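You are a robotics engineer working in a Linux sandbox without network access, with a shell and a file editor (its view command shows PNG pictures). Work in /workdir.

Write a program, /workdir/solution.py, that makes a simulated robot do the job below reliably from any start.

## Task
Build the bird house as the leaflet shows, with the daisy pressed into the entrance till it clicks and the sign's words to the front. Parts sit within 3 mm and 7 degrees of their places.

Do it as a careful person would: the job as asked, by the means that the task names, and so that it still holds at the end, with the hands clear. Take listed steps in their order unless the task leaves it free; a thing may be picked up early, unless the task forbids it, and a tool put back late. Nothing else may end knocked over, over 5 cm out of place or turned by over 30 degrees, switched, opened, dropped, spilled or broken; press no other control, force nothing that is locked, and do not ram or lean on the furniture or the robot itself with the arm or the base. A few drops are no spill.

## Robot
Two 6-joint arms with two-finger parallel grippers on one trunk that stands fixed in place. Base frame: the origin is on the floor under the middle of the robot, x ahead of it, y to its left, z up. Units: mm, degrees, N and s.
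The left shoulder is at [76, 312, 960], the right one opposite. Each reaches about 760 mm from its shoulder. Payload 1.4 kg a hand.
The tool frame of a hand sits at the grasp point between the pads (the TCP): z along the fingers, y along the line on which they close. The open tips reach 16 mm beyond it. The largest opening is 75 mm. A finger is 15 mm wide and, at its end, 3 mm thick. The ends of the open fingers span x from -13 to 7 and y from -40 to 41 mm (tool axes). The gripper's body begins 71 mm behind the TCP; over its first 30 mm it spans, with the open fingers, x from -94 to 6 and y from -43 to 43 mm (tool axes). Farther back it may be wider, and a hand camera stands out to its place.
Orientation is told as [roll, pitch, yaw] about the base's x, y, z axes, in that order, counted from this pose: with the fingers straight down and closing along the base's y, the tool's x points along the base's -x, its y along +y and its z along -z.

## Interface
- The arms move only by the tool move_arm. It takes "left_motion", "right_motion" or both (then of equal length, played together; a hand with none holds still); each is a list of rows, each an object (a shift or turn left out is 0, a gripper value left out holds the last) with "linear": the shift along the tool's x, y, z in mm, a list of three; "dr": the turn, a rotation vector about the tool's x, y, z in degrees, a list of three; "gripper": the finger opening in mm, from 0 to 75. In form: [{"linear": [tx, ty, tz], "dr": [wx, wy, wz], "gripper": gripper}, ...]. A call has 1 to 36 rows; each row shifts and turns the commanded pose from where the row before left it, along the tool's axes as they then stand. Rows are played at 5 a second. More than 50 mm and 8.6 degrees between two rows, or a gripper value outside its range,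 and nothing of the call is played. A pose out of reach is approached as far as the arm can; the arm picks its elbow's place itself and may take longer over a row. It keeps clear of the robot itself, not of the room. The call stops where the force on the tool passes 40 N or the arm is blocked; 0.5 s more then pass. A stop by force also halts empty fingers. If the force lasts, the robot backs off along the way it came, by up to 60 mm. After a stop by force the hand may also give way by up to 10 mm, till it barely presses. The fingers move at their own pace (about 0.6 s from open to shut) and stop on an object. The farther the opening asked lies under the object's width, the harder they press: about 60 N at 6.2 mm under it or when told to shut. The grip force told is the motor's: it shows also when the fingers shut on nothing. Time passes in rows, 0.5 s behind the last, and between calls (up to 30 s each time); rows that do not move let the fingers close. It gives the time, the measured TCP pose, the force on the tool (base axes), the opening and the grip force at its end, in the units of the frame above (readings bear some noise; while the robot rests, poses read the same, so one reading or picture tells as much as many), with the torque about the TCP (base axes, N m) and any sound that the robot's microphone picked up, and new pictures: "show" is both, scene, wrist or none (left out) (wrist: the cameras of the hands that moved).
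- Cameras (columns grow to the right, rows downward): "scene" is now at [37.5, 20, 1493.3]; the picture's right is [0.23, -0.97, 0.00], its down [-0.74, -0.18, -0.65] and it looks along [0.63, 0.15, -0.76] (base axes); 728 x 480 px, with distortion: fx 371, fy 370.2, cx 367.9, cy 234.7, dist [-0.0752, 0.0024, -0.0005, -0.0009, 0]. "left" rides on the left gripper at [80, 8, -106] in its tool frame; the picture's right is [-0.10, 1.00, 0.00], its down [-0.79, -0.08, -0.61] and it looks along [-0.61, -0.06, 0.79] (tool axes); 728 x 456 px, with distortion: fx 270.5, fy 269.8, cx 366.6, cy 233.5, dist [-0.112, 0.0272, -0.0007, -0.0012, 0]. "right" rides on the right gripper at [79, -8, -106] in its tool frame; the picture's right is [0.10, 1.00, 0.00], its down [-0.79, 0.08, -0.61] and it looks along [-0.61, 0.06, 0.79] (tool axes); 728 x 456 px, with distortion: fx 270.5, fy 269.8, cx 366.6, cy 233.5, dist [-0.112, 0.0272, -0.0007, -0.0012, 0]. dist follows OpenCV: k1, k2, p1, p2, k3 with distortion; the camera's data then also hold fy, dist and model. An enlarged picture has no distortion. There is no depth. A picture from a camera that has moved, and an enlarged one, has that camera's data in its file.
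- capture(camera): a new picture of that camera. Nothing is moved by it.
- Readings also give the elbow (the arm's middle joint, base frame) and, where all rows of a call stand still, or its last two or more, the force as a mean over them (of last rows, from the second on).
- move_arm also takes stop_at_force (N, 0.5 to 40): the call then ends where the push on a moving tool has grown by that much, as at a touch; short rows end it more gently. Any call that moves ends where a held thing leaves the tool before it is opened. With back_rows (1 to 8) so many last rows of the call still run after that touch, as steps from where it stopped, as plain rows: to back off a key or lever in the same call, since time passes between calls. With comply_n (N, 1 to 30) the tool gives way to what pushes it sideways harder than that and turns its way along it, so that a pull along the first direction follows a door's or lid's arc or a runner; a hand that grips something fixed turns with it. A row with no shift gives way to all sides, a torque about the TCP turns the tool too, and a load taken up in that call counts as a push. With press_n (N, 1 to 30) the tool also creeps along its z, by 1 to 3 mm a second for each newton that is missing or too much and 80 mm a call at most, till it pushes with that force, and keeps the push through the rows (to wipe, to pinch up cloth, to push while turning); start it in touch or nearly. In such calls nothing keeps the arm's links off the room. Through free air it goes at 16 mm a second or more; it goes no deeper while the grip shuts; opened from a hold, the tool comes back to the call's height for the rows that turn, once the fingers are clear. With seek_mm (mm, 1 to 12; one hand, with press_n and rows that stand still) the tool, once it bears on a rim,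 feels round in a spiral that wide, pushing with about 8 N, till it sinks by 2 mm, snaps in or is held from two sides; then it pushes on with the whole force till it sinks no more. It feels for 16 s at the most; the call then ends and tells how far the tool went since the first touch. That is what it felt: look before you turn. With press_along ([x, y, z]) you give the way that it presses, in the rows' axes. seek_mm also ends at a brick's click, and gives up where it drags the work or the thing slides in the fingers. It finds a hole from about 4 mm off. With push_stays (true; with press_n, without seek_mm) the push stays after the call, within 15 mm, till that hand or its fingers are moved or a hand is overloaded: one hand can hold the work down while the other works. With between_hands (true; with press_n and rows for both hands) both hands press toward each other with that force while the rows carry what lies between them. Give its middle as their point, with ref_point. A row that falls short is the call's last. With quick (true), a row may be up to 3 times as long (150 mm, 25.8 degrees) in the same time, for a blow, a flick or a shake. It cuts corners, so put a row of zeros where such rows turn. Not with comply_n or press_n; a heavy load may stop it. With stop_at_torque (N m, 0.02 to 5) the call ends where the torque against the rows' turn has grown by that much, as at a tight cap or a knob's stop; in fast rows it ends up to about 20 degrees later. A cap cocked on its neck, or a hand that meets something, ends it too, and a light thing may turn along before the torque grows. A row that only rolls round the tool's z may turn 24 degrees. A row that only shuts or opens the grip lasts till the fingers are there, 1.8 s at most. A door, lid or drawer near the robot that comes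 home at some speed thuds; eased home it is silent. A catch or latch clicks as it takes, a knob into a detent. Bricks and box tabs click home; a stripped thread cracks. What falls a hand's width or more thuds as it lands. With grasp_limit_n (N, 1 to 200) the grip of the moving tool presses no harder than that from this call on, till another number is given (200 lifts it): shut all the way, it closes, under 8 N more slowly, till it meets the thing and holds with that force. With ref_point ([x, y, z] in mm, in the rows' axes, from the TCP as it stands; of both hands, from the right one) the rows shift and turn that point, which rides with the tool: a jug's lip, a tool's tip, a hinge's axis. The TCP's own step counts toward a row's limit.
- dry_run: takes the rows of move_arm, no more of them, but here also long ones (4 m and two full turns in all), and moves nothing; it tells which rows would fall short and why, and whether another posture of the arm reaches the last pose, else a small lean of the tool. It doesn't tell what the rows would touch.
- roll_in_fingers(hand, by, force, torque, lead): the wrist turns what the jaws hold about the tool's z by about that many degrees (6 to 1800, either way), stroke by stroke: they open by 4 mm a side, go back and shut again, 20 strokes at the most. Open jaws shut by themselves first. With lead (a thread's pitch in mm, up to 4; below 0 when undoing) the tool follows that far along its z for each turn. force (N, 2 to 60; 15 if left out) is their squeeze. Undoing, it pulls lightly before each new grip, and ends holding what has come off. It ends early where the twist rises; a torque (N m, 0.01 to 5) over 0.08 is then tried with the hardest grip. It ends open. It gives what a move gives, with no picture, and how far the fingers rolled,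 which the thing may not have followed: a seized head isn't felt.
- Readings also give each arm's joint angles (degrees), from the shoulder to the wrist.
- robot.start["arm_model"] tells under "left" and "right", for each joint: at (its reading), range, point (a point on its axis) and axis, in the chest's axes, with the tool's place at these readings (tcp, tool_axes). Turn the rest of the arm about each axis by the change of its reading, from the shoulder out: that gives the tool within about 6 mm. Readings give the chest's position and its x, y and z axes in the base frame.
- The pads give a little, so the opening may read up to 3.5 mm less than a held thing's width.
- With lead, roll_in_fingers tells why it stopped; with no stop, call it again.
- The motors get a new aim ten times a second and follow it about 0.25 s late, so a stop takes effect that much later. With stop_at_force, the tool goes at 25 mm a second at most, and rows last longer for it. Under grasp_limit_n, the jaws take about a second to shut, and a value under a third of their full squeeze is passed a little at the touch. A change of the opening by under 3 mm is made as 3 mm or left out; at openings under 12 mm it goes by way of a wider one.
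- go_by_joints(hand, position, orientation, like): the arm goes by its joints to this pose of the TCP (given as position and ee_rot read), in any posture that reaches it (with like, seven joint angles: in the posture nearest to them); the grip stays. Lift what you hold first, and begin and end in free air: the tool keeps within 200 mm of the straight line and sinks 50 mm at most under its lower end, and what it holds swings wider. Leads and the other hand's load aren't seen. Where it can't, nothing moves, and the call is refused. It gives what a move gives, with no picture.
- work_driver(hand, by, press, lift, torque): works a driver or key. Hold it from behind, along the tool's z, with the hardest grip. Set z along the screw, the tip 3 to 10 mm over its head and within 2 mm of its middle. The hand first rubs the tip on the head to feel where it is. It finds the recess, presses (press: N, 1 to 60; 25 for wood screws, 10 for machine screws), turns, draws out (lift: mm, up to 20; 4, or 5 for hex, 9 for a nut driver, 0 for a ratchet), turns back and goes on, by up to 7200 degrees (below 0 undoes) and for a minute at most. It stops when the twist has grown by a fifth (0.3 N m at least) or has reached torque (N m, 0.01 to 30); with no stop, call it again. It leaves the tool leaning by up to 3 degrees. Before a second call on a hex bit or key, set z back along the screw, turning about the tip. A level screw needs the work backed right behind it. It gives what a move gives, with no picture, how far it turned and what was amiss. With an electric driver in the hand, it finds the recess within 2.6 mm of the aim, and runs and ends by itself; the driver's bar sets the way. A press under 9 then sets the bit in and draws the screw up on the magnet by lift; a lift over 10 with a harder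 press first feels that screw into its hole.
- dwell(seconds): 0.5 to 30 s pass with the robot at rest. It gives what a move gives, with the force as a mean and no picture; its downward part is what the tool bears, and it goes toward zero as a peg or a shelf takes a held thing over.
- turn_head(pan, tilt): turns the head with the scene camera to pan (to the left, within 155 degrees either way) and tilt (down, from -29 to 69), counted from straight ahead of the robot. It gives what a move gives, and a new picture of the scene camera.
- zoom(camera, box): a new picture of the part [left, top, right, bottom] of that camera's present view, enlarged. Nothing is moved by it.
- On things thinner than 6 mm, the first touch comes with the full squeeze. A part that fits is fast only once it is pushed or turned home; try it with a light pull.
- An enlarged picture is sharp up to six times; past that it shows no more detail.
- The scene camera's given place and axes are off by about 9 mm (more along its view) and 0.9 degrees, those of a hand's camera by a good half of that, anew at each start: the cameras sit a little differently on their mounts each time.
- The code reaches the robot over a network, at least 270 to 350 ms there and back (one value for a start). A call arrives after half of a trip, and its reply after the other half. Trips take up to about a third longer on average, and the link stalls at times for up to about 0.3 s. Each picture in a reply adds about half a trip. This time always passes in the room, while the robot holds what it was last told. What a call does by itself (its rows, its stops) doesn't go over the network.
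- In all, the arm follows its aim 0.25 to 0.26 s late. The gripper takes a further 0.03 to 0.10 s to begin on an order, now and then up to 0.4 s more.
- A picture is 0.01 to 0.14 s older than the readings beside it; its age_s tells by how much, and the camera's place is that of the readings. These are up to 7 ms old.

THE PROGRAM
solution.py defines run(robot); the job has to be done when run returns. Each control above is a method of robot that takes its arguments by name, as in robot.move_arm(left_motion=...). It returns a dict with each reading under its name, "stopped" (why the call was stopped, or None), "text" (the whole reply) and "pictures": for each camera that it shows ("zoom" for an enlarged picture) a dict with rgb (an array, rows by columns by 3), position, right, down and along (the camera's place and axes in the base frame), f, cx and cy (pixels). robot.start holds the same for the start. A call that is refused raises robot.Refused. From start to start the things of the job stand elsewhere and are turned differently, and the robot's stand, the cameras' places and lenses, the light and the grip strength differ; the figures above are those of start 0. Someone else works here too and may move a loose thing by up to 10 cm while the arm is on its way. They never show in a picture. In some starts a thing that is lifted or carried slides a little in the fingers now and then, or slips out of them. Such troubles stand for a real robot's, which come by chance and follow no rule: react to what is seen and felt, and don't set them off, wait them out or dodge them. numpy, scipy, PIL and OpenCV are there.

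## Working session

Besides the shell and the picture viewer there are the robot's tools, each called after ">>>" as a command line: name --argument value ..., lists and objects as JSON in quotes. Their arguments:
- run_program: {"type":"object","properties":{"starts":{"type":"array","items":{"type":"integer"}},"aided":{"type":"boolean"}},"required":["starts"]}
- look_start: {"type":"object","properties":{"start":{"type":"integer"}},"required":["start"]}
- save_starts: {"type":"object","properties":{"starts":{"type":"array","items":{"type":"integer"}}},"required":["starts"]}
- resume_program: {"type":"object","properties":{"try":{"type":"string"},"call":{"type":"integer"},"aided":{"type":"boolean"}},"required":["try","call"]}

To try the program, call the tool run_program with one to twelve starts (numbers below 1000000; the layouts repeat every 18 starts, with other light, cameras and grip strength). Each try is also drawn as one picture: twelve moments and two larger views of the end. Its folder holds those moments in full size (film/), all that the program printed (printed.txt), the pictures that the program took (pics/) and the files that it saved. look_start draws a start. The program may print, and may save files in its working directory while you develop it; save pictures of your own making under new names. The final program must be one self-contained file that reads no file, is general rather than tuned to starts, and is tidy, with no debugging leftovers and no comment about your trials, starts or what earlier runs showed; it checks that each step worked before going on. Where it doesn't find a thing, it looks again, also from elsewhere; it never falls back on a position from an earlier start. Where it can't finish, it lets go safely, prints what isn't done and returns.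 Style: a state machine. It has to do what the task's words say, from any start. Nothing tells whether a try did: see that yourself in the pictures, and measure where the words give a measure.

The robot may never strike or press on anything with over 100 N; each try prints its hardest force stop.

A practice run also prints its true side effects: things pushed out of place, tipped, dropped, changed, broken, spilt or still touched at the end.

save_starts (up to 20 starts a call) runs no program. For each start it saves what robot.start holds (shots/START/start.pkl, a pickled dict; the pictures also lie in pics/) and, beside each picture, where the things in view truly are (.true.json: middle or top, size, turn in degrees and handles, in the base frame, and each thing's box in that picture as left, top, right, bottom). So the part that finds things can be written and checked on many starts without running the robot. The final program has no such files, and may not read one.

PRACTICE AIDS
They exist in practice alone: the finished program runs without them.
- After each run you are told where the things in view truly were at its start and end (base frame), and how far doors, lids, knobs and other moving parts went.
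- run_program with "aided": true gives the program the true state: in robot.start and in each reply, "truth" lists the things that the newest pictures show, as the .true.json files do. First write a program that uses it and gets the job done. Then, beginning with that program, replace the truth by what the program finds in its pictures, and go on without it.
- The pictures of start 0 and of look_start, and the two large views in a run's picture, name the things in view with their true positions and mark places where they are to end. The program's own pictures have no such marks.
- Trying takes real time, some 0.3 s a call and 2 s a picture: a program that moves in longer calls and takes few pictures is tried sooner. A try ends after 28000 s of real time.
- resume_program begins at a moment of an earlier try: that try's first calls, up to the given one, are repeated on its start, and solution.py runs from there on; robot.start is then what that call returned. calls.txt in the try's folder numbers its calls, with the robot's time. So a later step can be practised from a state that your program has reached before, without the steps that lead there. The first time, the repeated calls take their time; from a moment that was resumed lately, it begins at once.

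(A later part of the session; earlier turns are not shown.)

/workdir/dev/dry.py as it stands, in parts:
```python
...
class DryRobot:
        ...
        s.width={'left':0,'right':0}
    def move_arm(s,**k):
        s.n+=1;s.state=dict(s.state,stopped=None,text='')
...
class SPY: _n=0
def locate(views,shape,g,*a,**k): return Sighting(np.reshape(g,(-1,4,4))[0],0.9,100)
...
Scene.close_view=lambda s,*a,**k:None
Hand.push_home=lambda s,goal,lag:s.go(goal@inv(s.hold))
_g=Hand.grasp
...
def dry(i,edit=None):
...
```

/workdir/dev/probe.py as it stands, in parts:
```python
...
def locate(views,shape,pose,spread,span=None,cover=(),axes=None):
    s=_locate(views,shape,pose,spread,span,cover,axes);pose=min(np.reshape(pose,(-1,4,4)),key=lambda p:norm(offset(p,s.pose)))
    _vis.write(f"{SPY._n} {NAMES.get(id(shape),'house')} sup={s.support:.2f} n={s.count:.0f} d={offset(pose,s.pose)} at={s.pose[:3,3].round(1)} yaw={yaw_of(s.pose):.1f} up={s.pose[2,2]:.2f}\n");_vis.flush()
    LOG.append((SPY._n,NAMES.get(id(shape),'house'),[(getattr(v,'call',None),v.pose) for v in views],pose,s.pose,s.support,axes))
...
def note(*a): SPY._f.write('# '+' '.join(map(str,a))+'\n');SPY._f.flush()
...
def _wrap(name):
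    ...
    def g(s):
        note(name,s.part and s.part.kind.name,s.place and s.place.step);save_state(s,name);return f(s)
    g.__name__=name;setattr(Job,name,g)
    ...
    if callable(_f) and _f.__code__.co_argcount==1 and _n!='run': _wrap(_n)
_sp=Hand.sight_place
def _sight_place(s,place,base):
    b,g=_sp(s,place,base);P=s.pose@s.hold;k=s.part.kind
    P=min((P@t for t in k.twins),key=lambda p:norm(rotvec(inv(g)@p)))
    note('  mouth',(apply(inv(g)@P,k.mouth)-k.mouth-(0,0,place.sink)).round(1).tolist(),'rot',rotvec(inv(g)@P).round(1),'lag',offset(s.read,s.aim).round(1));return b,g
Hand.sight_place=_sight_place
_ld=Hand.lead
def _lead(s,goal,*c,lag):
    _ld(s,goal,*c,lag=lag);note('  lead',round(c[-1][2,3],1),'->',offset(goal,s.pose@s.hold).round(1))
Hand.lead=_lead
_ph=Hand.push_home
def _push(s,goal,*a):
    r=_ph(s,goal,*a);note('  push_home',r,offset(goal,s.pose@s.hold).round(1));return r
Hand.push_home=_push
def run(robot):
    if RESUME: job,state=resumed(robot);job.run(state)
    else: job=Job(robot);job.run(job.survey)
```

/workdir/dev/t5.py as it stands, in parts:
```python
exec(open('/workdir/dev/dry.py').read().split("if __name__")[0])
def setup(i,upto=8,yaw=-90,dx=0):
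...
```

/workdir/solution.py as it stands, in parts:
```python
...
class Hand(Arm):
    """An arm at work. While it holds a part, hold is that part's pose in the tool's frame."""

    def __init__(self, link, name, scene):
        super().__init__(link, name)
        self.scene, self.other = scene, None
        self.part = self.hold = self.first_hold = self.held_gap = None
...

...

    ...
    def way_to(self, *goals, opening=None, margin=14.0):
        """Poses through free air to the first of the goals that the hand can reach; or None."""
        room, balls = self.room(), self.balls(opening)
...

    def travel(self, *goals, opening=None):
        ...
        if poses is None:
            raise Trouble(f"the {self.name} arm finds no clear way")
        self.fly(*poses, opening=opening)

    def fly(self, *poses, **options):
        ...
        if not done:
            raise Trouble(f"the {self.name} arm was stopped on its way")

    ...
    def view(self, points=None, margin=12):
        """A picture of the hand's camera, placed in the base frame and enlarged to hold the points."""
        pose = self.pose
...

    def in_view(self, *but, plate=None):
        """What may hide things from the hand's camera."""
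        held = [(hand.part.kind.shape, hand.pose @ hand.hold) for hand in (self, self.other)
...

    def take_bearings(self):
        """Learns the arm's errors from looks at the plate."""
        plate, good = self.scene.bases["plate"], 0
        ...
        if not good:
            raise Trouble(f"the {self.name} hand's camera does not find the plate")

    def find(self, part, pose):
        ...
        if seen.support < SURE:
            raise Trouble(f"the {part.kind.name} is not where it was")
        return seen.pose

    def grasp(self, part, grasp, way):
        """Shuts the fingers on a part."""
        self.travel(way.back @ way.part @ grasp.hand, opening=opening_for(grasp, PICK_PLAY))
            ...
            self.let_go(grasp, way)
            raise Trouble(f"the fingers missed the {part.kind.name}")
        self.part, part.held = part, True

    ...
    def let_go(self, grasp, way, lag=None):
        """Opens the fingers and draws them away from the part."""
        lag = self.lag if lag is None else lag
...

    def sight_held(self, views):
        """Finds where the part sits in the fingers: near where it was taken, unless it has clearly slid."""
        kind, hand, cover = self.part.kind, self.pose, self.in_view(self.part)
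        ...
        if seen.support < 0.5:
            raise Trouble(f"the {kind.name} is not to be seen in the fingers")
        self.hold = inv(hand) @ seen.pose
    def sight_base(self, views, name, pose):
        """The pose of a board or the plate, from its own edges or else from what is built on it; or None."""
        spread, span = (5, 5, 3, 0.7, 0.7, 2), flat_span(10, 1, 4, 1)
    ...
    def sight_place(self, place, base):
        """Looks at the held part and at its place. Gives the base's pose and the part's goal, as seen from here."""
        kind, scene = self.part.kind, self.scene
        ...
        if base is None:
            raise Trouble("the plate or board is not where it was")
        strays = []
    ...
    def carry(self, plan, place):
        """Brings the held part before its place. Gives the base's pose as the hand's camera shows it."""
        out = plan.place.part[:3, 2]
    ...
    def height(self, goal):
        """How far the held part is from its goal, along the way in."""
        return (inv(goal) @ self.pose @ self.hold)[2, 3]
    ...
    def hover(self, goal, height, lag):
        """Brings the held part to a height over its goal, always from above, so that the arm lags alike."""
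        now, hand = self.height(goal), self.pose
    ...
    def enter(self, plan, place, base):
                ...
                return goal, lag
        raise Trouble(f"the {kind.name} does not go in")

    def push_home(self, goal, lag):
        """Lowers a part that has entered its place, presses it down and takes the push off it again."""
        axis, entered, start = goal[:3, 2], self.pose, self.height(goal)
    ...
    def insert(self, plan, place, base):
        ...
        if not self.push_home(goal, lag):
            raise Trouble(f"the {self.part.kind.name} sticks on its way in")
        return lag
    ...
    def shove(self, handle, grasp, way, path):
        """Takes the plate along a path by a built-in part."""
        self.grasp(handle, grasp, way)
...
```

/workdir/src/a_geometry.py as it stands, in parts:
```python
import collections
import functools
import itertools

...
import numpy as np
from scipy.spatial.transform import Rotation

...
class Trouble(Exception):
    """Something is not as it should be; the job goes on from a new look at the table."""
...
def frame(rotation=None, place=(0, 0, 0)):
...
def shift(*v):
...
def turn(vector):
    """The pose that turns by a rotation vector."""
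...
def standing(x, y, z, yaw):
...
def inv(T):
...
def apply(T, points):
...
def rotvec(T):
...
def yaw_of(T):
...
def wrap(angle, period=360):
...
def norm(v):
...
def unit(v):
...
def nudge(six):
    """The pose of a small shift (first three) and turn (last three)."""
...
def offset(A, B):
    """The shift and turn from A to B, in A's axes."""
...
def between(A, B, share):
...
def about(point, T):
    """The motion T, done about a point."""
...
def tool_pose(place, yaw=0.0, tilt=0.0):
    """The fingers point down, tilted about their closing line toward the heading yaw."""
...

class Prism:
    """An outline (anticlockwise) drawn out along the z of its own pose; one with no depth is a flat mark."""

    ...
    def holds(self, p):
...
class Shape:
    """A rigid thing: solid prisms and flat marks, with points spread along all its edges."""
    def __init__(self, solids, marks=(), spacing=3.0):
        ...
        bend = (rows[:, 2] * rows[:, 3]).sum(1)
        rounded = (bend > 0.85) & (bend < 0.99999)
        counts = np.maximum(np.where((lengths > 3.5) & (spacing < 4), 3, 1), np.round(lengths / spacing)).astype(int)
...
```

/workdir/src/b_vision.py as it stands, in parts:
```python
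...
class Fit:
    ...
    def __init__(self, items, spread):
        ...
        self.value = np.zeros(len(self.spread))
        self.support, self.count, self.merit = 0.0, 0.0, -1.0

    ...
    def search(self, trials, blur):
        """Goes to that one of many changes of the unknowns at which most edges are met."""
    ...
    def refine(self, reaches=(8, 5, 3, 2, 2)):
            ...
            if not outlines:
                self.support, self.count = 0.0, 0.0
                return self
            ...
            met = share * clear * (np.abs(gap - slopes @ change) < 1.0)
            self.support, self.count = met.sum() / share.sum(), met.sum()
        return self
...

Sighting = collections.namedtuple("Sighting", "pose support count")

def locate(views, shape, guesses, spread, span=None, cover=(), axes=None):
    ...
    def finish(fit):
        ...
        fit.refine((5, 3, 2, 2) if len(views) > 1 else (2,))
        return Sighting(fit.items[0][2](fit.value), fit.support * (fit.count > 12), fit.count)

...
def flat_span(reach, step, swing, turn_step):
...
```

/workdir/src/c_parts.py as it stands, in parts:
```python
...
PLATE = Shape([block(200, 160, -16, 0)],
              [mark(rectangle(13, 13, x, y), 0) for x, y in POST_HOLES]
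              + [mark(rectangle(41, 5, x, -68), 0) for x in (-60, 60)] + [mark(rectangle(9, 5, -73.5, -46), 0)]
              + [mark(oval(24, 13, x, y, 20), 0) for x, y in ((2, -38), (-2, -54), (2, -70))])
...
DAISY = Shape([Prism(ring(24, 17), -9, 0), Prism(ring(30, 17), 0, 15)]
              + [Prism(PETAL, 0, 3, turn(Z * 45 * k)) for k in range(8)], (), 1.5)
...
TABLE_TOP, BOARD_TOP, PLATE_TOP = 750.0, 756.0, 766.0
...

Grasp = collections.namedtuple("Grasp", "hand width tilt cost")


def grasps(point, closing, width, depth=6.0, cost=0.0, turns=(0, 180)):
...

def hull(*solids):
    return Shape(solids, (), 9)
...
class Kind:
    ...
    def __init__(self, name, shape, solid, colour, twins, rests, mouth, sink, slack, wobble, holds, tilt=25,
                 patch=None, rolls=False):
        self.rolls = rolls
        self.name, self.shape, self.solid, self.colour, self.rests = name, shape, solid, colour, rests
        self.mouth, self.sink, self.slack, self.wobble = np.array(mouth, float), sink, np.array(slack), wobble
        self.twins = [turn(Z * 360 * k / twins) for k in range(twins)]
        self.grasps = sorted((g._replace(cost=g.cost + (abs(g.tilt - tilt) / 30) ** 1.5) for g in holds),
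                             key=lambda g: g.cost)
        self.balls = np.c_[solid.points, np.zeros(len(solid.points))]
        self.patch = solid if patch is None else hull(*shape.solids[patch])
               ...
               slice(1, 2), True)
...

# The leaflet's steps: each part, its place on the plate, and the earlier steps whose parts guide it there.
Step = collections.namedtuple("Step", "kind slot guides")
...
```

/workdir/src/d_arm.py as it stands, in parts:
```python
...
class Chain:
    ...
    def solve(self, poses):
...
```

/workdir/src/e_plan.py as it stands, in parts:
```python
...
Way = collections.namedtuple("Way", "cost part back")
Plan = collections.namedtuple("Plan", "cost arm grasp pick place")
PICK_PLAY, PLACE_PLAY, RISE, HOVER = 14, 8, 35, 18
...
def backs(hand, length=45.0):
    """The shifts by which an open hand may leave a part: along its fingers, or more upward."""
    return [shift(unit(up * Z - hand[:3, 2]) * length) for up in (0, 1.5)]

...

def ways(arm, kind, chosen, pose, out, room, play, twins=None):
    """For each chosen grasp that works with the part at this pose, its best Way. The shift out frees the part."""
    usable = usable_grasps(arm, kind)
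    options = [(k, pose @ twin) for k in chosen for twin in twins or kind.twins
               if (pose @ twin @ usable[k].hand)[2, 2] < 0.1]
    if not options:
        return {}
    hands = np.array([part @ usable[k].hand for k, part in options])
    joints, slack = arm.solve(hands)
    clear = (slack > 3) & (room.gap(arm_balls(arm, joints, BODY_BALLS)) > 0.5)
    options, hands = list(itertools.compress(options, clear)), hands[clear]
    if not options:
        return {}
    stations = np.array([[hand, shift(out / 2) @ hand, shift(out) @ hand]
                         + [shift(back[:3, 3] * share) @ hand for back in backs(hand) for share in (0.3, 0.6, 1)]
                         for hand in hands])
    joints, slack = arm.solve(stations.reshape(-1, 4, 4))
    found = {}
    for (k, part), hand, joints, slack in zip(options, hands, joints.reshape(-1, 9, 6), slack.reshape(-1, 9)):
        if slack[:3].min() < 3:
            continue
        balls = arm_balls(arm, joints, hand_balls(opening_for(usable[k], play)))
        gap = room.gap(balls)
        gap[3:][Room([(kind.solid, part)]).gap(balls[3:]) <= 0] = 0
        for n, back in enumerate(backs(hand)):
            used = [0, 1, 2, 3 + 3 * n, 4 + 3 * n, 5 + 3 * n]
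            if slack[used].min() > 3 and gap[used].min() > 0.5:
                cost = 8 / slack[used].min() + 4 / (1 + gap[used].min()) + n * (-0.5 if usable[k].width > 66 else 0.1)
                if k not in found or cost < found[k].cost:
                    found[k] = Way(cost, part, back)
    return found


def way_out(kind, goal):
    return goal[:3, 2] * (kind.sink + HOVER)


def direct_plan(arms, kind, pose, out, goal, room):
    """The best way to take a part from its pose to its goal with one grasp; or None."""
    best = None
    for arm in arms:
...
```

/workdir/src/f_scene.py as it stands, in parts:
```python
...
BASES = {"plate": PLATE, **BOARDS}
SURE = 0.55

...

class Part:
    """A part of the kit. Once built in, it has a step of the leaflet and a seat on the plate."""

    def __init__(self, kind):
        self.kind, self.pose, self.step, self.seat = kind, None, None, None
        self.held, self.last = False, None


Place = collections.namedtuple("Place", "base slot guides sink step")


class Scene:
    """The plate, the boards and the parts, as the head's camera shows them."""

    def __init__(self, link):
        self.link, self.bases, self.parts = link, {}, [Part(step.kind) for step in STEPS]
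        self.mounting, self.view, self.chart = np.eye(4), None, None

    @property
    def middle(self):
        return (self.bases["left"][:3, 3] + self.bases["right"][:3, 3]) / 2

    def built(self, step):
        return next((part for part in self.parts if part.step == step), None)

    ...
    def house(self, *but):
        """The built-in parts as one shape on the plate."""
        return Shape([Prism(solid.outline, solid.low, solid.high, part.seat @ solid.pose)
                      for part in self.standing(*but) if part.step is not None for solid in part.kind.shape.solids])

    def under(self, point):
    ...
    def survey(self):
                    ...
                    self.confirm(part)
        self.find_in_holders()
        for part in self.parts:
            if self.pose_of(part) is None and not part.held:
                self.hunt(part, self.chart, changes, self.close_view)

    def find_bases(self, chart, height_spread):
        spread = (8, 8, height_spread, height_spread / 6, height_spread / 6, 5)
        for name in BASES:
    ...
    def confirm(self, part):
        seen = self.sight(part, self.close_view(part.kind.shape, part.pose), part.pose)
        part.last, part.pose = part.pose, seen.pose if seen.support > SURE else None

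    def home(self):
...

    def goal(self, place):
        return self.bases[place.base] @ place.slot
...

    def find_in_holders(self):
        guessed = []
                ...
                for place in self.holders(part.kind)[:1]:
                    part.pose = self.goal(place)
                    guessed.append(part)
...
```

>>> resume_program --try "017_start0" --call 430

```text
start 0: the program ran to its end; ended at 887 s after 62 calls; force stops 0; side effects: none; picture: runs/019_start0/film.png
truly, at the start (base frame, mm): lawn plate middle [487.0, 36.0, 758.0], turned -91.0 degrees; corner post middle [377.0, 444.0, 812.0], turned -96.0 degrees; corner post middle [370.0, 374.0, 812.0], turned -96.0 degrees; corner post middle [362.0, 304.0, 812.0], turned -96.0 degrees; corner post middle [355.0, 235.0, 812.0], turned -96.0 degrees; side wall middle [462.0, 395.0, 806.0], turned -96.0 degrees; side wall middle [449.0, 265.0, 806.0], turned -96.0 degrees; plain gable middle [572.0, 384.0, 833.0], turned -96.0 degrees; entrance gable middle [558.0, 254.0, 833.0], turned -96.0 degrees; pitched roof middle [573.0, -189.0, 802.0], turned -89.0 degrees; picket fence middle [382.0, -154.0, 782.0], turned -89.0 degrees; picket fence middle [385.0, -254.0, 782.0], turned -89.0 degrees; garden sign middle [467.0, -332.0, 800.0], turned -89.0 degrees; wooden bird middle [582.0, -333.0, 779.0], turned -89.0 degrees; daisy ring middle [467.0, -214.0, 768.0], turned -94.0 degrees; art brush middle [340.0, -540.0, 755.0], turned -90.0 degrees
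truly, at the end (base frame, mm): lawn plate middle [423.0, 49.0, 758.0], turned -88.0 degrees; corner post middle [404.0, 6.0, 811.0], turned -88.0 degrees; corner post middle [485.0, 93.0, 811.0], turned -178.0 degrees; corner post middle [488.0, 9.0, 811.0], turned -86.0 degrees; corner post middle [401.0, 90.0, 811.0], turned -86.0 degrees; side wall middle [444.0, 92.0, 816.0], turned -178.0 degrees; side wall middle [447.0, 7.0, 816.0], turned -178.0 degrees; plain gable middle [582.0, 54.0, 752.0], turned -86.0 degrees; entrance gable middle [403.0, 48.0, 843.0], turned -88.0 degrees; pitched roof middle [573.0, -189.0, 802.0], turned -89.0 degrees; picket fence middle [382.0, -154.0, 782.0], turned -89.0 degrees; picket fence middle [385.0, -254.0, 782.0], turned -89.0 degrees; garden sign middle [467.0, -332.0, 800.0], turned -89.0 degrees; wooden bird middle [582.0, -333.0, 779.0], turned -89.0 degrees; daisy ring middle [397.0, 48.0, 850.0], turned 92.0 degrees; wall board middle [475.0, 328.0, 763.0], turned -96.0 degrees
entrance gable 7 0.76 [-0.63 -0.52  0.52  0.15  0.07 -0.95] 432
3.0462302234034224 -20 [[ -0.36  -0.03   0.93 391.57]
 [  0.46   0.87   0.2   47.46]
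 [ -0.81   0.5   -0.3  853.55]
 [  0.     0.     0.     1.  ]]
down [ 0.   2.1 -3.6] [-0.8  0.1 14.3]
(10, 8.5, 7, 6) [0.34 0.24 6.79 0.33 0.05 0.09] [-0.7 -0.7  0.4] [ 0.   2.1 -3.6]
(4.5, 3) [0.16 0.41 3.48 0.29 0.13 0.13] [-1.1 -2.   0.4] [ 0.   2.1 -3.6]
(1.5, 0) [ 0.36  0.56  2.07  0.44 -0.04  0.28] [-2.9 -1.1  0.3] [ 0.1  2.1 -3.6]
3 [-0.08  0.7   0.51  0.07 -0.25  0.58] [-3.5  0.   0.1] L [-0.7  0.7 -3.6] [-0.06  0.15 -0.75] [ 1.1  0.3 14.2] None []
6 [-0.47 -0.36 -0.57 -0.1   0.04  0.36] [-6.  -0.8  0.5] L [-1.   0.2 -3.8] [-0.   -0.14 -1.08] [ 3.3  0.7 14.2] None []
9 [-1.15 -0.77 -1.66 -0.15  0.09  0.5 ] [-7.1  0.8 -0.7] L [-0.8 -0.4 -3.8] [ 0.16 -0.33 -1.44] [ 4.   0.3 15.2] None []
12 [-1.37 -1.23 -2.15 -0.24  0.29  0.43] [-11.5  -0.2  -0.9] L [-3.  -0.6 -4.9] [ 0.2  -0.53 -1.66] [ 6.4  0.3 14.7] None []
15 [-1.64 -2.   -2.94 -0.34  0.52  0.68] [-13.2  -0.2   0. ] L [-3.7 -0.8 -4.9] [ 0.72 -0.64 -1.79] [ 7.6 -0.1 14. ] None []
18 [-2.02 -2.43 -3.72 -0.37  0.77  0.54] [-15.2   0.6  -0.7] L [-4.4 -1.4 -4.9] [ 0.55 -0.94 -1.97] [ 8.8  0.6 14.6] None []
21 [-2.01 -3.26 -5.03 -0.59  0.74  0.5 ] [-17.5  -0.5  -1.1] L [-4.5 -1.9 -4.8] [ 0.96 -1.04 -2.03] [ 9.5  0.1 13.8] None ['heard: snap']
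24 [-2.39 -3.69 -5.53 -0.69  0.72  0.85] [-20.2  -1.9   0.3] L [-4.7 -2.4 -4.7] [ 0.69 -1.34 -2.19] [13.1  1.3 14. ] None []
27 [-2.93 -4.2  -6.41 -0.71  0.84  0.78] [-23.8  -0.1  -0.3] L [-5.2 -2.8 -4.3] [ 0.99 -1.35 -2.19] [15.6 -0.1 13.2] None []
18 [-1.92 -3.08 -4.71 -0.31  0.64  0.79] [-13.7   0.5  -2.2] L [-3.7 -1.7 -4.8] [ 0.77 -1.14 -2.06] [ 8.8 -0.5 13.4] None []
9 [-1.47 -1.48 -3.04 -0.06  0.13  0.61] [-7.3  1.3  1.1] L [-0.4 -1.1 -4.1] [ 0.15 -0.83 -1.42] [ 3.8  0.3 11.9] None []
0 [-0.22  0.1  -1.15  0.27 -0.1   0.55] [-0.7 -1.2  0.2] L [ 1.4  0.4 -3.9] [-0.42 -0.74 -1.04] [ 0.4 -0.7 12.2] None []
cpu 26.379366297 calls 492 t 885.9
```

```bash
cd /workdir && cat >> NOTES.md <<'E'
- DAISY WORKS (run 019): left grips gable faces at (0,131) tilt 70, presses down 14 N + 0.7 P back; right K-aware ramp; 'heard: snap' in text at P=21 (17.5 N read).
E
python - <<'E'
p='src/a_geometry.py';s=open(p).read()
s=s.replace("import collections\n","import collections\nimport copy\n")
s=s.replace('''class Prism:
    """An outline''','''class Solid:
    def moved(self, pose):
        other = copy.copy(self)
        other.pose, other.back = pose @ self.pose, self.back @ inv(pose)
        return other


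class Ovoid(Solid):
    """An ellipsoid, given by its three lengths."""

    def __init__(self, size, pose):
        self.half, self.pose, self.back = np.array(size) / 2, pose, inv(pose)

    def edges(self):
        """The edges of a fine net over it, as for a prism."""
        hull = ConvexHull(spiral(150) * self.half)
        rows = np.array([(*hull.points[np.delete(corners, k)], hull.equations[face, :3], hull.equations[other, :3])
                         for face, corners in enumerate(hull.simplices)
                         for k, other in enumerate(hull.neighbors[face]) if other > face]) @ self.pose[:3, :3].T
        rows[:, :2] += self.pose[:3, 3]
        return rows

    def depth(self, points):
        return (norm(apply(self.back, points) / self.half) - 0.96) * self.half.min()

    def hides(self, eye, points):
        eye = apply(self.back, eye) / self.half
        ray = apply(self.back, points) / self.half - eye
        nearest = (-(ray @ eye) / (ray * ray).sum(1)).clip(0, 1)
        return norm(eye + ray * nearest[:, None]) < 0.93


def spiral(count):
    """Points spread evenly over the unit sphere."""
    z, angle = np.linspace(-1, 1, count), np.arange(count) * np.pi * (3 - np.sqrt(5))
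    return np.c_[np.sqrt(1 - z * z) * np.cos(angle), np.sqrt(1 - z * z) * np.sin(angle), z]


class Prism(Solid):
    """An outline''')
s=s.replace("from scipy.spatial.transform","from scipy.spatial import ConvexHull\nfrom scipy.spatial.transform")
s=s.replace("rounded = (bend > 0.85) & (bend < 0.99999)","rounded = (bend > 0.75) & (bend < 0.999999)")
open(p,'w').write(s)

p='src/b_vision.py';s=open(p).read()
s=s.replace("self.support, self.count, self.merit = 0.0, 0.0, -1.0","self.support, self.shown, self.merit = 0.0, 0.0, -1.0")
s=s.replace("self.support, self.count = 0.0, 0.0","self.support, self.shown = 0.0, 0.0")
s=s.replace("self.support, self.count = met.sum() / share.sum(), met.sum()","self.support, self.shown = met.sum() / max(share.sum(), 20), share.sum()")
s=s.replace('"pose support count"','"pose support shown"').replace("fit.support * (fit.count > 12), fit.count)","fit.support, fit.shown)")
open(p,'w').write(s)

p='src/c_parts.py';s=open(p).read()
s=s.replace('''# The leaflet's steps''','''STEADYING = [grasp._replace(cost=(abs(abs(grasp.tilt) - 70) / 15) ** 1.5 + 2 * (grasp.tilt < 0))
             for grasp in grasps((0, 0, 131), 90, 4)]

# The leaflet's steps''')
open(p,'w').write(s)

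p='src/e_plan.py';s=open(p).read()
a=s.index("def ways(arm")
s=s[:a]+'''def ways(arm, kind, chosen, pose, out, room, play, twins=None):
    """For each chosen grasp that works with the part at this pose, its best Way. The shift out frees the part."""
    options = [(grasp, pose @ twin) for grasp in chosen for twin in twins or kind.twins
               if (pose @ twin @ grasp.hand)[2, 2] < 0.1]
    if not options:
        return {}
    hands = np.array([part @ grasp.hand for grasp, part in options])
    joints, slack = arm.solve(hands)
    clear = (slack > 3) & (room.gap(arm_balls(arm, joints, BODY_BALLS)) > 0.5)
    options, hands = list(itertools.compress(options, clear)), hands[clear]
    if not options:
        return {}
    stations = np.array([[hand, shift(out / 2) @ hand, shift(out) @ hand]
                         + [shift(back * share) @ hand for back in backs(hand) for share in (0.3, 0.6, 1)]
                         for hand in hands])
    joints, slack = arm.solve(stations.reshape(-1, 4, 4))
    found = {}
    for (grasp, part), hand, joints, slack in zip(options, hands, joints.reshape(-1, 9, 6), slack.reshape(-1, 9)):
        if slack[:3].min() < 3:
            continue
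        balls = arm_balls(arm, joints, hand_balls(opening_for(grasp, play)))
        gap = room.gap(balls)
        gap[3:][Room([(kind.solid, part)]).gap(balls[3:]) <= 0] = 0
        for n, back in enumerate(backs(hand)):
            used = [0, 1, 2, 3 + 3 * n, 4 + 3 * n, 5 + 3 * n]
            if slack[used].min() > 3 and gap[used].min() > 0.5:
                cost = 8 / slack[used].min() + 4 / (1 + gap[used].min()) + n * (-0.5 if grasp.width > 66 else 0.1)
                if grasp not in found or cost < found[grasp].cost:
                    found[grasp] = Way(cost, part, back)
    return found


def pick_ways(arm, part, chosen, room):
    """The ways in which the arm can take a part; of a part that it holds, the one in which it has it."""
    if part.held:
        return {arm.present_grasp(): Way(0, None, None)} if arm.part is part else {}
    return ways(arm, part.kind, chosen, part.pose, part.out, room, PICK_PLAY)


def place_ways(arm, kind, chosen, goal, room, play=PLACE_PLAY):
    return ways(arm, kind, chosen, goal.pose, goal.out, room, play)


def best_plan(arm, picks, places, goal):
    return min((Plan(grasp.cost + picks[grasp].cost + places[grasp].cost + goal.cost, arm, grasp, picks[grasp],
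                     places[grasp], goal) for grasp in picks if grasp in places), key=cost_of, default=None)


def cost_of(option):
    return np.inf if option is None else option.cost


def direct_plan(arms, part, goal, room):
    """The best way to take a part to its goal with one grasp; or None."""
    best = None
    for arm in arms:
        usable = usable_grasps(arm, part.kind)
        for first in range(0, 1 if part.held else len(usable), 16):
            if cost_of(best) < usable[first].cost + goal.cost + 1:
                break
            picks = pick_ways(arm, part, usable[first:first + 16], room)
            best = min(best, best_plan(arm, picks, place_ways(arm, part.kind, picks, goal, room), goal), key=cost_of)
    return best


def detour_plan(arms, part, goal, stops, room):
    """The first leg of a way to the goal on which the part is put down and taken anew, once or twice; or None."""
    def at(place, play):
        return {arm: place_ways(arm, part.kind, usable_grasps(arm, part.kind), place, room, play) for arm in arms}

    def leg(picks, places, end):
        return min((best_plan(arm, picks[arm], places[arm], end) for arm in arms), key=cost_of)

    picks = {arm: pick_ways(arm, part, usable_grasps(arm, part.kind), room) for arm in arms}
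    at_goal = at(goal, PLACE_PLAY)
    if not any(picks.values()) or not any(at_goal.values()):
        return None
    at_stops = [at(stop, PICK_PLAY) for stop in stops]
    firsts = [leg(picks, {arm: place_ways(arm, part.kind, picks[arm], stop, room) for arm in arms}
                  if part.held else found, stop) for stop, found in zip(stops, at_stops)]
    onward = [cost_of(leg(found, at_goal, goal)) for found in at_stops]
    totals = np.add(list(map(cost_of, firsts)), onward)
    if not np.isfinite(totals).any():
        totals = np.array([first.cost + min([cost_of(leg(found, other, stop)) + cost for stop, other, cost
                                             in zip(stops, at_stops, onward) if cost < np.inf], default=np.inf)
                           if first else np.inf for first, found in zip(firsts, at_stops)])
    return firsts[totals.argmin()]._replace(cost=totals.min()) if np.isfinite(totals).any() else None
'''
s=s.replace('"cost arm grasp pick place"','"cost arm grasp pick place goal"')
s=s.replace("return [shift(unit(up * Z - hand[:3, 2]) * length) for up in (0, 1.5)]","return [unit(up * Z - hand[:3, 2]) * length for up in (0, 1.5)]")
open(p,'w').write(s)

p='src/c_parts.py';s=open(p).read()
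s=s.replace('''Grasp = collections.namedtuple("Grasp", "hand width tilt cost")
''','''
@dataclasses.dataclass(eq=False)
class Grasp:
    """The hand's pose in a part's frame, and the part's width between the fingers."""
    hand: np.ndarray
    width: float
    tilt: float = 0.0
    cost: float = 0.0
''')
s=s.replace('''        self.grasps = sorted((g._replace(cost=g.cost + (abs(g.tilt - tilt) / 30) ** 1.5) for g in holds),
                             key=lambda g: g.cost)
''','''        self.grasps = ranked(holds, tilt)
''')
s=s.replace('''def hull(*solids):''','''def ranked(holds, tilt, leeway=30):
    """The grasps, with a cost for straying from a tilt, best first."""
    return sorted((dataclasses.replace(g, cost=g.cost + (abs(g.tilt - tilt) / leeway) ** 1.5) for g in holds),
                  key=lambda g: g.cost)


def hull(*solids):''')
a=s.index("STEADYING =");b=s.index("# The leaflet's steps")
s=s[:a]+"STEADYING = ranked(grasps((0, 0, 131), 90, 4), 70, 15)\n\n"+s[b:]
open(p,'w').write(s)
p='src/a_geometry.py';s=open(p).read()
s=s.replace("import copy\n","import copy\nimport dataclasses\n")
open(p,'w').write(s)

p='src/f_scene.py';s=open(p).read()
a=s.index("class Part:");b=s.index("class Scene:")
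s=s[:a]+'''class Part:
    """A part of the kit. Once built in, it has a step of the leaflet and a seat on the plate.

    A loose one has a pose, if that is known, and the shift out that frees it; last is where it was last seen.
    """

    def __init__(self, kind):
        self.kind, self.pose, self.step, self.seat = kind, None, None, None
        self.out, self.held, self.last = Z * RISE, False, None

    def lose(self, last):
        self.pose, self.step, self.out, self.held, self.last = None, None, Z * RISE, False, last


class Place:
    """Where a part can be put: a slot on a base, with the step of the leaflet that this does, if any."""

    def __init__(self, scene, base, slot, sink, step=None, guides=(), cost=0.0):
        self.base, self.slot, self.sink, self.step, self.guides, self.cost = base, slot, sink, step, guides, cost
        self.pose = scene.bases[base] @ slot
        self.out = self.pose[:3, 2] * (sink + HOVER) if sink else Z * RISE


'''+s[b:]
s=s.replace('''        return Shape([Prism(solid.outline, solid.low, solid.high, part.seat @ solid.pose)
                      for part in self.standing(*but) if part.step is not None for solid in part.kind.shape.solids])
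''','''        return Shape([solid.moved(part.seat) for part in self.standing(*but) if part.step is not None
                      for solid in part.kind.shape.solids])
''')
a=s.index("    def goal(self, place):");b=s.index("    def find_in_holders(self):")
s=s[:a]+'''    def open_steps(self):
        return [step for step in range(len(STEPS)) if self.built(step) is None]

    def slot(self, step):
        kind, slot, guides = STEPS[step]
        return Place(self, "plate", slot, kind.sink, step, guides)

    def holders(self, kind, *but):
        """The places in those of a kind's holders that hold no part."""
        places = [Place(self, side, shift(place), size[2] if kind.sink > 50 else kind.sink)
                  for side in BOARDS for other, place, size in HOLDERS[side] if other is kind]
        return [place for place in places if self.vacant(place, *but)]

    def vacant(self, place, *but):
        return all(norm((place.pose - self.pose_of(part))[:3, 3]) > 10 for part in self.standing(*but))

    def sockets(self, part, goal):
        """Where a part can be stood up on its way to its goal: holders, and the open slots of its kind."""
        places = [Place(self, place.base, place.slot @ turn(Z * yaw), place.sink, cost=2)
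                  for place in self.holders(part.kind, part)
                  for yaw in range(0, 360 // len(part.kind.twins), 90 if part.kind is A_BIRD else 180)]
        places += [Place(self, "plate", STEPS[step].slot, part.kind.sink, cost=2) for step in self.open_steps()
                   if STEPS[step].kind is part.kind and not STEPS[step].guides and step != goal.step]
        return [place for place in places if self.vacant(place, part)]

    def rests(self, part):
        """Where a part can be laid down on the boards, well clear of everything."""
        kind, room, places = part.kind, Room(self.obstacles(part)), []
        for side, rest, yaw in itertools.product(BOARDS, kind.rests, range(0, 360, 45)):
            if kind.topples and rest[2, 2] > 0.9:
                continue
            slots = [standing(x, y, 0, yaw) @ rest for x in range(-105, 106, 35) for y in range(-105, 106, 35)]
            poses = self.bases[side] @ np.array(slots)
            balls = placed(kind.balls, poses)
            inside = (np.abs(placed(kind.balls, slots)[..., :2]) < (135, 145)).all((1, 2))
            balls[..., 2] = BOARD_TOP + 10
            gaps = Room([(shape, pose) for shape, pose in self.obstacles(part) if shape is not BOARDS[side]]
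                        + [(hull(*BOARDS[side].solids[1:]), self.bases[side])]).gap(balls) * inside
            merit = np.minimum(gaps, 20) - 0.03 * norm(poses[:, :2, 3] - self.bases["plate"][:2, 3])
            if gaps[merit.argmax()] > 8:
                places.append(Place(self, side, slots[merit.argmax()], 0, cost=4))
        return places

'''.replace("kind, room, places = part.kind, Room(self.obstacles(part)), []","kind, places = part.kind, []")+s[b:]
s=s.replace("part.pose = self.goal(place)","part.pose = place.pose")
s=s.replace("        part.last, part.pose = part.pose, seen.pose if seen.support > SURE else None\n","""        if seen.support > SURE:
            part.pose = seen.pose
        else:
            part.lose(part.pose)
""")
s=s.replace('''        self.find_in_holders()
        for part in self.parts:
            if self.pose_of(part) is None and not part.held:
                self.hunt(part, self.chart, changes, self.close_view)
''','''        self.inspect()
        self.find_in_holders()
        for part in self.missing():
            self.hunt(part, self.chart, changes, self.close_view)

    def missing(self):
        return [part for part in self.parts if self.pose_of(part) is None and not part.held]

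    def inspect(self):
        """Makes sure that the built-in parts are still in their seats."""
        built = [part for part in self.standing() if part.step is not None]
        view = built and self.close_view(self.house(), self.bases["plate"], 12)
        for part in built:
            pose = self.pose_of(part)
            seen = locate([view], part.kind.shape, pose, np.array(part.kind.wobble) * 2, None, self.cover(part), pose)
''')
s=s.replace('''        for part in self.parts:
            if self.pose_of(part) is None and not part.held:
                for place in self.holders(part.kind)[:1]:
                    part.pose = place.pose
                    guessed.append(part)
''','''        for part in self.missing():
            for place in self.holders(part.kind)[:1]:
                part.pose = place.pose
                guessed.append(part)
''')
s=s.replace("SURE = 0.55","SURE = 0.47")
open(p,'w').write(s)
p='src/c_parts.py';s=open(p).read()
s=s.replace("        self.rolls = rolls\n","        self.rolls, self.topples = rolls, 10 < sink < 20\n")
open(p,'w').write(s)
E
cat > src/g_hand.py <<'E'


# ---------------------------------------------------------------- what a hand can do

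# Where the attempts to enter a place aim, in shares of the slack.
ASIDES = np.array([(0, 0)] * 6 + [(0, 1), (0, -1), (1, 0), (-1, 0), (0, 0)] * 3)


def nearest_twin(kind, pose, wanted):
    return min((pose @ twin for twin in kind.twins), key=lambda twin: norm(rotvec(inv(twin) @ wanted)))


class Hand(Arm):
    """An arm at work.

    While it holds a part, hold is that part's pose in the tool's frame. While it works close to things, refuge is a
    pose in free air that it can go straight back to, and idle is the lag that it has when it touches nothing.
    """

    def __init__(self, link, name, scene):
        super().__init__(link, name)
        self.scene, self.other = scene, None
        self.part = self.hold = self.first_hold = self.width = self.held_gap = self.refuge = None
        self.idle = np.eye(4)
        self.parked = tool_pose((190, 520 * self.side, 1020), 55 * self.side)

    def present_grasp(self):
        return Grasp(inv(self.hold), self.width)

    def balls(self, opening=None):
        balls = hand_balls(max(self.gap, opening or 0))
        return np.concatenate([balls, placed(self.part.kind.balls, self.hold)[0]]) if self.part else balls

    def room(self, *but):
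        other = self.other
        near = norm(other.pose[:3, 3] - other.parked[:3, 3]) > 60
        return Room(self.scene.obstacles(*but), arm_balls(other, other.joints, other.balls())[0] if near else None)

    def way_to(self, *goals, opening=None, margin=14.0):
        """Poses through free air to the first of the goals that the hand can reach; or None."""
        room, balls = self.room(), self.balls(opening)
        return next(filter(None, (route(self, goal, room, balls, margin) for goal in goals)), None)

    def travel(self, *goals, opening=None):
        poses = self.way_to(*goals, opening=opening) or self.way_to(*goals, opening=opening, margin=7.0)
        if poses is None:
            raise Trouble(f"the {self.name} arm finds no clear way")
        self.fly(*poses, opening=opening)

    def fly(self, *poses, **options):
        self.refuge = None
        done = self.go(*poses, **options)
        if norm(self.lag[:3, 3]) > 7 or norm(rotvec(self.lag)) > 2:
            self.aim = self.read
        self.idle = self.lag
        self.check_grip()
        if not done:
            raise Trouble(f"the {self.name} arm was stopped on its way")

    def park(self):
        if norm(self.pose[:3, 3] - self.parked[:3, 3]) > 40:
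            if self.scene.bases:
                self.travel(self.parked)
            else:
                self.fly(self.parked)

    def ease(self):
        """Takes all push off the hand."""
        self.play([between(self.aim, self.read @ self.idle, share) for share in (0.25, 0.5, 0.75, 1)])

    def back_off(self):
        """Gets out into free air, with the part that the hand still holds."""
        if self.refuge is not None:
            self.ease()
            if not self.part and self.held_gap and self.gap < self.held_gap + 3:
                self.grip(min(75, self.gap + 10))
            self.fly(self.refuge, speed=8, lag=self.idle)
        if self.scene.bases and self.way_to(self.parked, margin=7.0) is None:
            self.fly(shift(0, 0, 50) @ self.pose, speed=10, stop_at_force=15)

    def view(self, points=None, margin=12):
        """A picture of the hand's camera, placed in the base frame and enlarged to hold the points."""
        pose = self.pose
        view = self.picture(None if points is None else apply(inv(pose), points), margin)
        view.pose = pose @ self.mount
        return view

    def in_view(self, *but, plate=None):
        """What may hide things from the hand's camera."""
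        held = [(hand.part.kind.shape, hand.pose @ hand.hold) for hand in (self, self.other)
                if hand.part and hand.part not in but]
        return self.cover(self.pose) + self.other.cover(self.other.pose) + held + self.scene.cover(*but, plate=plate)

    def take_bearings(self):
        """Learns the arm's errors from looks at the plate."""
        plate, good = self.scene.bases["plate"], 0
        away = plate[:3, 3] - self.shoulder
        for swing, tilt, height in ((0, 12, 185), (-35, 8, 160), (35, 18, 150), (0, 35, 170), (-15, 15, 200),
                                    (20, 25, 190)):
            yaw = np.degrees(np.arctan2(away[1], away[0])) + swing * self.side
            reach = apply(standing(*away, yaw), (-60 - 2 * tilt, 0, 0)) * (1, 1, 0)
            place = self.shoulder * (1, 1, 0) + unit(reach) * min(norm(reach), 420 + 2 * tilt)
            poses = self.way_to(*[tool_pose(place + Z * (PLATE_TOP + height + up), yaw, tilt) for up in (0, 40)],
                                margin=18 if good else 35)
            if poses is None:
                continue
            self.fly(*poses)
            if not good and not self.calibrate():
                continue
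            doubt = 0.4 if good else 1.0
            seen = locate([self.view(apply(plate, PLATE.points), 45 * doubt)], PLATE, plate,
                          np.array((20, 20, 12, 4, 4, 5)) * doubt,
                          flat_span(*np.array((42, 2, 8, 2)) * doubt), self.in_view("plate"))
            if seen.support > 0.6:
                self.learn(plate @ inv(seen.pose) @ self.pose)
                good += 1
                if good == 3:
                    return
        if not good:
            raise Trouble(f"the {self.name} hand's camera does not find the plate")

    # ------------------------------------------------------------ seeing things from close by

    def sight_base(self, views, name, pose):
        """The pose of a board or the plate, from its own edges or else from what is built on it; or None."""
        spread, span = (5, 5, 3, 0.7, 0.7, 2), flat_span(10, 1, 4, 1)
        seen = locate(views, BASES[name], pose, spread, span,
                      self.in_view(name, plate=pose if name == "plate" else None))
        built = [part for part in self.scene.standing() if part.step is not None]
        if name == "plate" and built and (seen.support < 0.7 or seen.shown < 25):
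            seen = locate(views, self.scene.house(), pose, spread, span, self.in_view(*built, plate=pose))
        return seen.pose if seen.support > 0.45 else None

    def find(self, part, pose):
        """The pose of a standing or lying part; what it rests on helps to tell its height."""
        shape, name = part.kind.shape, self.scene.under(apply(pose, part.kind.shape.middle))
        views = [self.view(apply(pose, shape.points), 30), self.view()]
        spread, base = (4, 4, 3, 1.2, 1.2, 3), name and self.sight_base(views[::-1], name, self.scene.bases[name])
        if base is not None:
            pose, spread = base @ inv(self.scene.bases[name]) @ pose, (4, 4, 1.2, 1, 1, 3)
        seen = locate(views[:1], shape, pose, spread, flat_span(9, 0.7, 6, 2),
                      self.in_view(part, plate=base if name == "plate" else None))
        if seen.support < SURE:
            raise Trouble(f"the {part.kind.name} is not where it was")
        return seen.pose

    def sight_held(self, views):
        """Finds where the part sits in the fingers: near where it was taken, unless it has clearly slid."""
        kind, hand, cover = self.part.kind, self.pose, self.in_view(self.part)
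        before, lean = self.first_hold, 4 if kind.rolls else 0.8
        seen = locate(views, kind.shape, hand @ before, (1.5, 0.7, 1.5, lean, lean, lean),
                      ((1.5, 0.5), (1, 0.5), (1.5, 0.5), None, None, None), cover, hand)
        if seen.support < 0.75:
            guesses = [hand @ nudge((x, 0, z, 0, tilt, 0)) @ before @ turn(Z * roll)
                       for x in (-10, 0, 10) for z in (-10, 0, 10, 20, 30)[:3 if kind.rolls else 5]
                       for tilt in (-24, -12, 0, 12, 24) for roll in ((-16, -8, 0, 8, 16) if kind.rolls else (0,))]
            slid = locate(views, kind.shape, guesses, (5, 0.7, 5, lean, 6, lean),
                          ((5, 1), None, (5, 1), None, (6, 1.5), None), cover, hand)
            if slid.support > seen.support + 0.06:
                seen, self.first_hold = slid, inv(hand) @ slid.pose
        if seen.support < SURE:
            raise Trouble(f"the {kind.name} is not to be seen in the fingers")
        self.hold = inv(hand) @ seen.pose
        change = offset(inv(before), inv(self.first_hold))
        if norm(change[:3]) > 7 or norm(change[3:]) > (18 if kind.rolls else 7):
            raise Trouble(f"the {kind.name} has slid in the fingers")

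    def sight_place(self, plan, base):
        """Looks at the held part and at its place. Gives the base's pose and the part's goal, as seen from here."""
        kind, scene, place = self.part.kind, self.scene, plan.goal
        mouths = np.r_[apply(self.pose @ self.hold, kind.mouth),
                       apply(base @ place.slot @ shift(0, 0, place.sink), kind.mouth)]
        views = [self.view(), self.view((mouths[:, None] + 22 * np.r_[np.eye(3), -np.eye(3)]).reshape(-1, 3))]
        self.sight_held(views)
        base = self.sight_base(views, place.base, base)
        if base is None:
            raise Trouble("the plate or board is not where it was")
        strays = []
        for guide in map(scene.built, place.guides):
            pose = base @ guide.seat
            seen = locate(views, guide.kind.shape, pose, guide.kind.wobble, None, self.in_view(guide, plate=base), pose)
            if seen.support > 0.5:
                guide.seat = inv(base) @ seen.pose
            slot = STEPS[guide.step].slot
            strays.append(nearest_twin(guide.kind, guide.seat, slot) @ inv(slot))
        goal = place.slot
        if len(strays) == 1:
            goal = strays[0] @ goal
        elif strays:
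            ends = apply(goal @ shift(0, 0, place.sink), kind.mouth)
            a, b = (apply(stray, end) for stray, end in zip(strays, ends))
            swing = np.degrees(np.cross(unit(ends[1] - ends[0]), unit(b - a))[2])
            goal = shift((a + b) / 2 - ends.mean(0)) @ about(ends.mean(0), turn(Z * swing)) @ goal
        return base, nearest_twin(kind, base @ goal, plan.place.part)

    def sight_seat(self, part, plan):
        """Looks how a part that has been let go sits. Gives its pose on its base, and whether that is its place."""
        place, kind = plan.goal, part.kind
        known = self.scene.bases[place.base]
        views = [self.view(), self.view(apply(plan.place.part, kind.shape.points))]
        base = self.sight_base(views, place.base, known)
        if base is None:
            raise Trouble("the plate or board is not where it was")
        pose = base @ inv(known) @ plan.place.part
        seen = locate(views, kind.shape, pose, np.array(kind.wobble) * 2, ((2, 0.5), (2, 0.5), (12, 1), None, None, None),
                      self.in_view(part, plate=base if place.base == "plate" else None), pose)
        if seen.support < SURE:
            raise Trouble(f"the {kind.name} is not to be seen in its place")
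        miss = offset(pose @ shift(kind.shape.middle), seen.pose @ shift(kind.shape.middle))
        return inv(base) @ seen.pose, norm(miss[:3]) < 2.7 and norm(miss[3:]) < 6.3

    # ------------------------------------------------------------ taking and letting go

    def grasp(self, part, grasp, way):
        """Shuts the fingers on a part."""
        self.travel(shift(way.back) @ way.part @ grasp.hand, opening=opening_for(grasp, PICK_PLAY))
        hand = self.find(part, way.part) @ grasp.hand
        self.refuge = shift(way.back) @ hand
        self.go(*[shift(way.back * share) @ hand for share in (0.7, 0.35)], speed=12)
        self.go(hand, speed=8, lag=between(np.eye(4), self.lag, 0.7))
        self.settle(hand)
        self.idle = self.lag
        self.grip(0)
        self.hold = self.first_hold = nudge(offset(self.pose, hand) * (1, 0, 1, 0, 1, 0)) @ inv(grasp.hand)
        self.width, self.held_gap = grasp.width, self.gap
        if abs(self.gap - grasp.width + 1.6) > 3.2 or self.gap < 1.5:
            raise Trouble(f"the fingers missed the {part.kind.name}")

    def take(self, part, plan):
        self.grasp(part, plan.grasp, plan.pick)
        self.part, part.held, hand = part, True, self.pose
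        self.fly(shift(part.out / 2) @ hand, shift(part.out) @ hand, speed=9, lag=self.lag)

    def check_grip(self):
        if self.part and self.gap < max(1.0, self.held_gap - 8):
            part, self.part = self.part, None
            part.lose(self.pose)
            raise Trouble(f"the {part.kind.name} has slipped from the fingers")

    def let_go(self, grasp, way):
        """Opens the fingers and draws them away from the part."""
        self.grip(opening_for(grasp, PLACE_PLAY))
        if self.part:
            self.part.lose(way.part)
            self.part = None
        hand = self.pose
        self.fly(*[shift(way.back * share) @ hand for share in (0.3, 0.6, 1)], speed=10, lag=self.idle)

    # ------------------------------------------------------------ putting parts in

    def carry(self, plan):
        """Brings the held part before its place. Gives the base's pose as the hand's camera shows it."""
        place, out = plan.goal, plan.goal.out
        self.travel(*[shift(out + unit(out) * more) @ plan.place.part @ inv(self.hold) for more in (27, 12, 0)])
        known = self.scene.bases[place.base]
        base, _ = self.sight_place(plan, known)
        if place.base == "plate" and (np.abs(offset(known, base)) < (5, 5, 5, 2, 2, 2)).all():
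            before = self.pose
            self.learn(known @ inv(base) @ before)
            base = self.pose @ inv(before) @ base
        self.refuge = self.pose
        return base

    def height(self, goal):
        """How far the held part is from its goal, along the way in."""
        return (inv(goal) @ self.pose @ self.hold)[2, 3]

    def lead(self, goal, *heights):
        """Takes the aim, row by row, to where the held part has these heights."""
        hands = [goal @ shift(0, 0, height) @ inv(self.hold) for height in heights]
        self.play([read @ self.idle for read in self.reads_for(hands)])
        self.check_grip()

    def hover(self, goal, height):
        """Brings the held part to a height over its goal, always from above, so that the arm lags alike."""
        now, hand = self.height(goal), self.pose
        rise = [shift(goal[:3, 2] * (height + 12 - now)) @ hand] if now < height + 8 else []
        self.go(*rise, goal @ shift(0, 0, height + 10) @ inv(self.hold), speed=9, lag=self.idle)
        self.lead(goal, *[height + up for up in (6, 3, 1, 0)])
        self.idle, self.refuge = self.lag, shift(goal[:3, 2] * 18) @ self.pose

    def enter(self, plan, base):
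        """Tries till the held part has entered its place. Gives its goal."""
        kind, sink, touch = self.part.kind, plan.goal.sink, None
        goal = nearest_twin(kind, base @ plan.goal.slot, plan.place.part)
        for attempt, aside in enumerate(ASIDES):
            self.hover(goal, sink + (10 if attempt == 0 else 3.5))
            base, goal = self.sight_place(plan, base)
            if touch is not None:
                goal = goal @ shift(0, 0, (inv(goal) @ touch @ self.hold)[2, 3] - sink)
            miss = np.abs(apply(inv(goal) @ self.pose @ self.hold, kind.mouth) - kind.mouth)[:, :2]
            if (miss > kind.slack + 1.3).any() or not 0.5 < self.height(goal) - sink < 7:
                continue
            aim = goal @ shift(*aside * kind.slack, sink)
            for heights in ((1.5, 0.2, -1.2, -2.6), (-4, -5.5)):
                self.lead(aim, *heights)
                if self.height(aim) > 1.6 + 0.85 * heights[-1]:
                    touch = self.pose if abs(self.height(aim)) < 3.5 else None
                    break
            else:
                return goal
        raise Trouble(f"the {kind.name} does not go in")

    def push_home(self, goal):
        """Lowers a part that has entered its place, presses it down and takes the push off it again."""
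        axis, entered, start, force = goal[:3, 2], self.pose, self.height(goal), 0
        while force < 12 and (height := self.height(goal)) > -6:
            stride = np.clip(height + 1, 3, 6 if height > start - 4 else 12)
            self.go(*[shift(axis * (height - start - stride * share)) @ entered for share in (0.5, 1)], speed=6,
                    lag=self.idle @ self.strain(-axis * force))
            self.check_grip()
            if height - self.height(goal) < min(stride / 2, 2):
                if self.height(goal) < 5 and force:
                    break
                force += 4
        self.go(shift(axis * 2) @ self.pose, speed=6, lag=self.idle)
        if abs(self.height(goal)) > 5.5:
            raise Trouble(f"the {self.part.kind.name} sticks on its way in")

    def press_home(self, goal):
        """Presses the held part till it clicks, while the other hand holds the work down and against the push."""
        axis, helper = goal[:3, 2], self.other
        home, rest = self.reads_for([goal @ shift(0, 0, 1) @ inv(self.hold)])[0] @ self.idle, helper.aim

        def press(force, weight=14):
            aims = {self: home @ self.strain(-axis * force), helper: rest @ helper.strain(axis * 0.7 * force - Z * weight)}
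            rows = {f"{hand.name}_motion": hand.motion([between(hand.aim, aim, k / 4) for k in (1, 2, 3, 4, 4, 4)])
                    for hand, aim in aims.items()}
            reply = self.link.call("move_arm", **rows)
            for hand, aim in aims.items():
                hand.aim = aim if reply["stopped"] is None else hand.read
            return reply

        clicked = False
        for force in range(0, 37, 3):
            reply = press(force)
            clicked = re.search(r"heard:.*(snap|click)", reply["text"])
            if clicked or reply["stopped"] or self.height(goal) < -12:
                break
        for share in (0.7, 0.35, 0):
            if not reply["stopped"]:
                reply = press(force * share, 14 if share else 8)
        helper.ease()
        if not clicked:
            raise Trouble(f"the {self.part.kind.name} does not click")

    def lay_down(self, plan, base):
        """Lowers the held part onto a flat top."""
        for height in (12, -1.5):
            goal = nearest_twin(self.part.kind, base @ plan.goal.slot, plan.place.part)
            self.go(shift(0, 0, height) @ goal @ inv(self.hold), speed=6, lag=self.idle)
            if height > 0:
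                self.idle = self.lag
                base, _ = self.sight_place(plan, base)
        self.ease()

    # ------------------------------------------------------------ moving the plate

    def stroke(self, handle, goal):
        """How the hand gets the plate farthest toward a goal by a built-in part: cost, grasp, way and plate poses."""
        scene, plate = self.scene, self.scene.bases["plate"]
        slide, swing = goal[:3, 3] - plate[:3, 3], wrap(yaw_of(goal) - yaw_of(plate))
        path = [shift(slide * share) @ plate for share in np.linspace(0, 1, 2 + int(norm(slide) / 15))]
        path += [path[-1] @ turn(Z * swing * share) for share in np.linspace(0, 1, 2 + int(abs(swing) / 6))[1:]]
        usable, best = usable_grasps(self, handle.kind)[:8], None
        fixed = self.room("plate", *[part for part in scene.parts if part.step is not None])
        for twin in handle.kind.twins:
            found = ways(self, handle.kind, usable, scene.pose_of(handle), Z * 5, self.room(handle), PICK_PLAY, [twin])
            for grasp, way in found.items():
                hands = np.array(path) @ inv(plate) @ way.part @ grasp.hand
                joints, slack = self.solve(np.r_[hands, shift(backs(hands[0])[1]) @ hands])
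                fine = (slack > 7) & (fixed.gap(arm_balls(self, joints, hand_balls(40))) > 8)
                length = np.argmin(np.r_[fine.reshape(2, -1).all(0), False])
                cost = grasp.cost + way.cost - length
                if length > 1 and (best is None or cost < best[0]):
                    best = cost, grasp, way, path[:length]
        return best

    def shove(self, handle, grasp, way, path):
        """Takes the plate along a path by a built-in part."""
        self.grasp(handle, grasp, way)
        grip, self.refuge = inv(path[0]) @ self.pose, None
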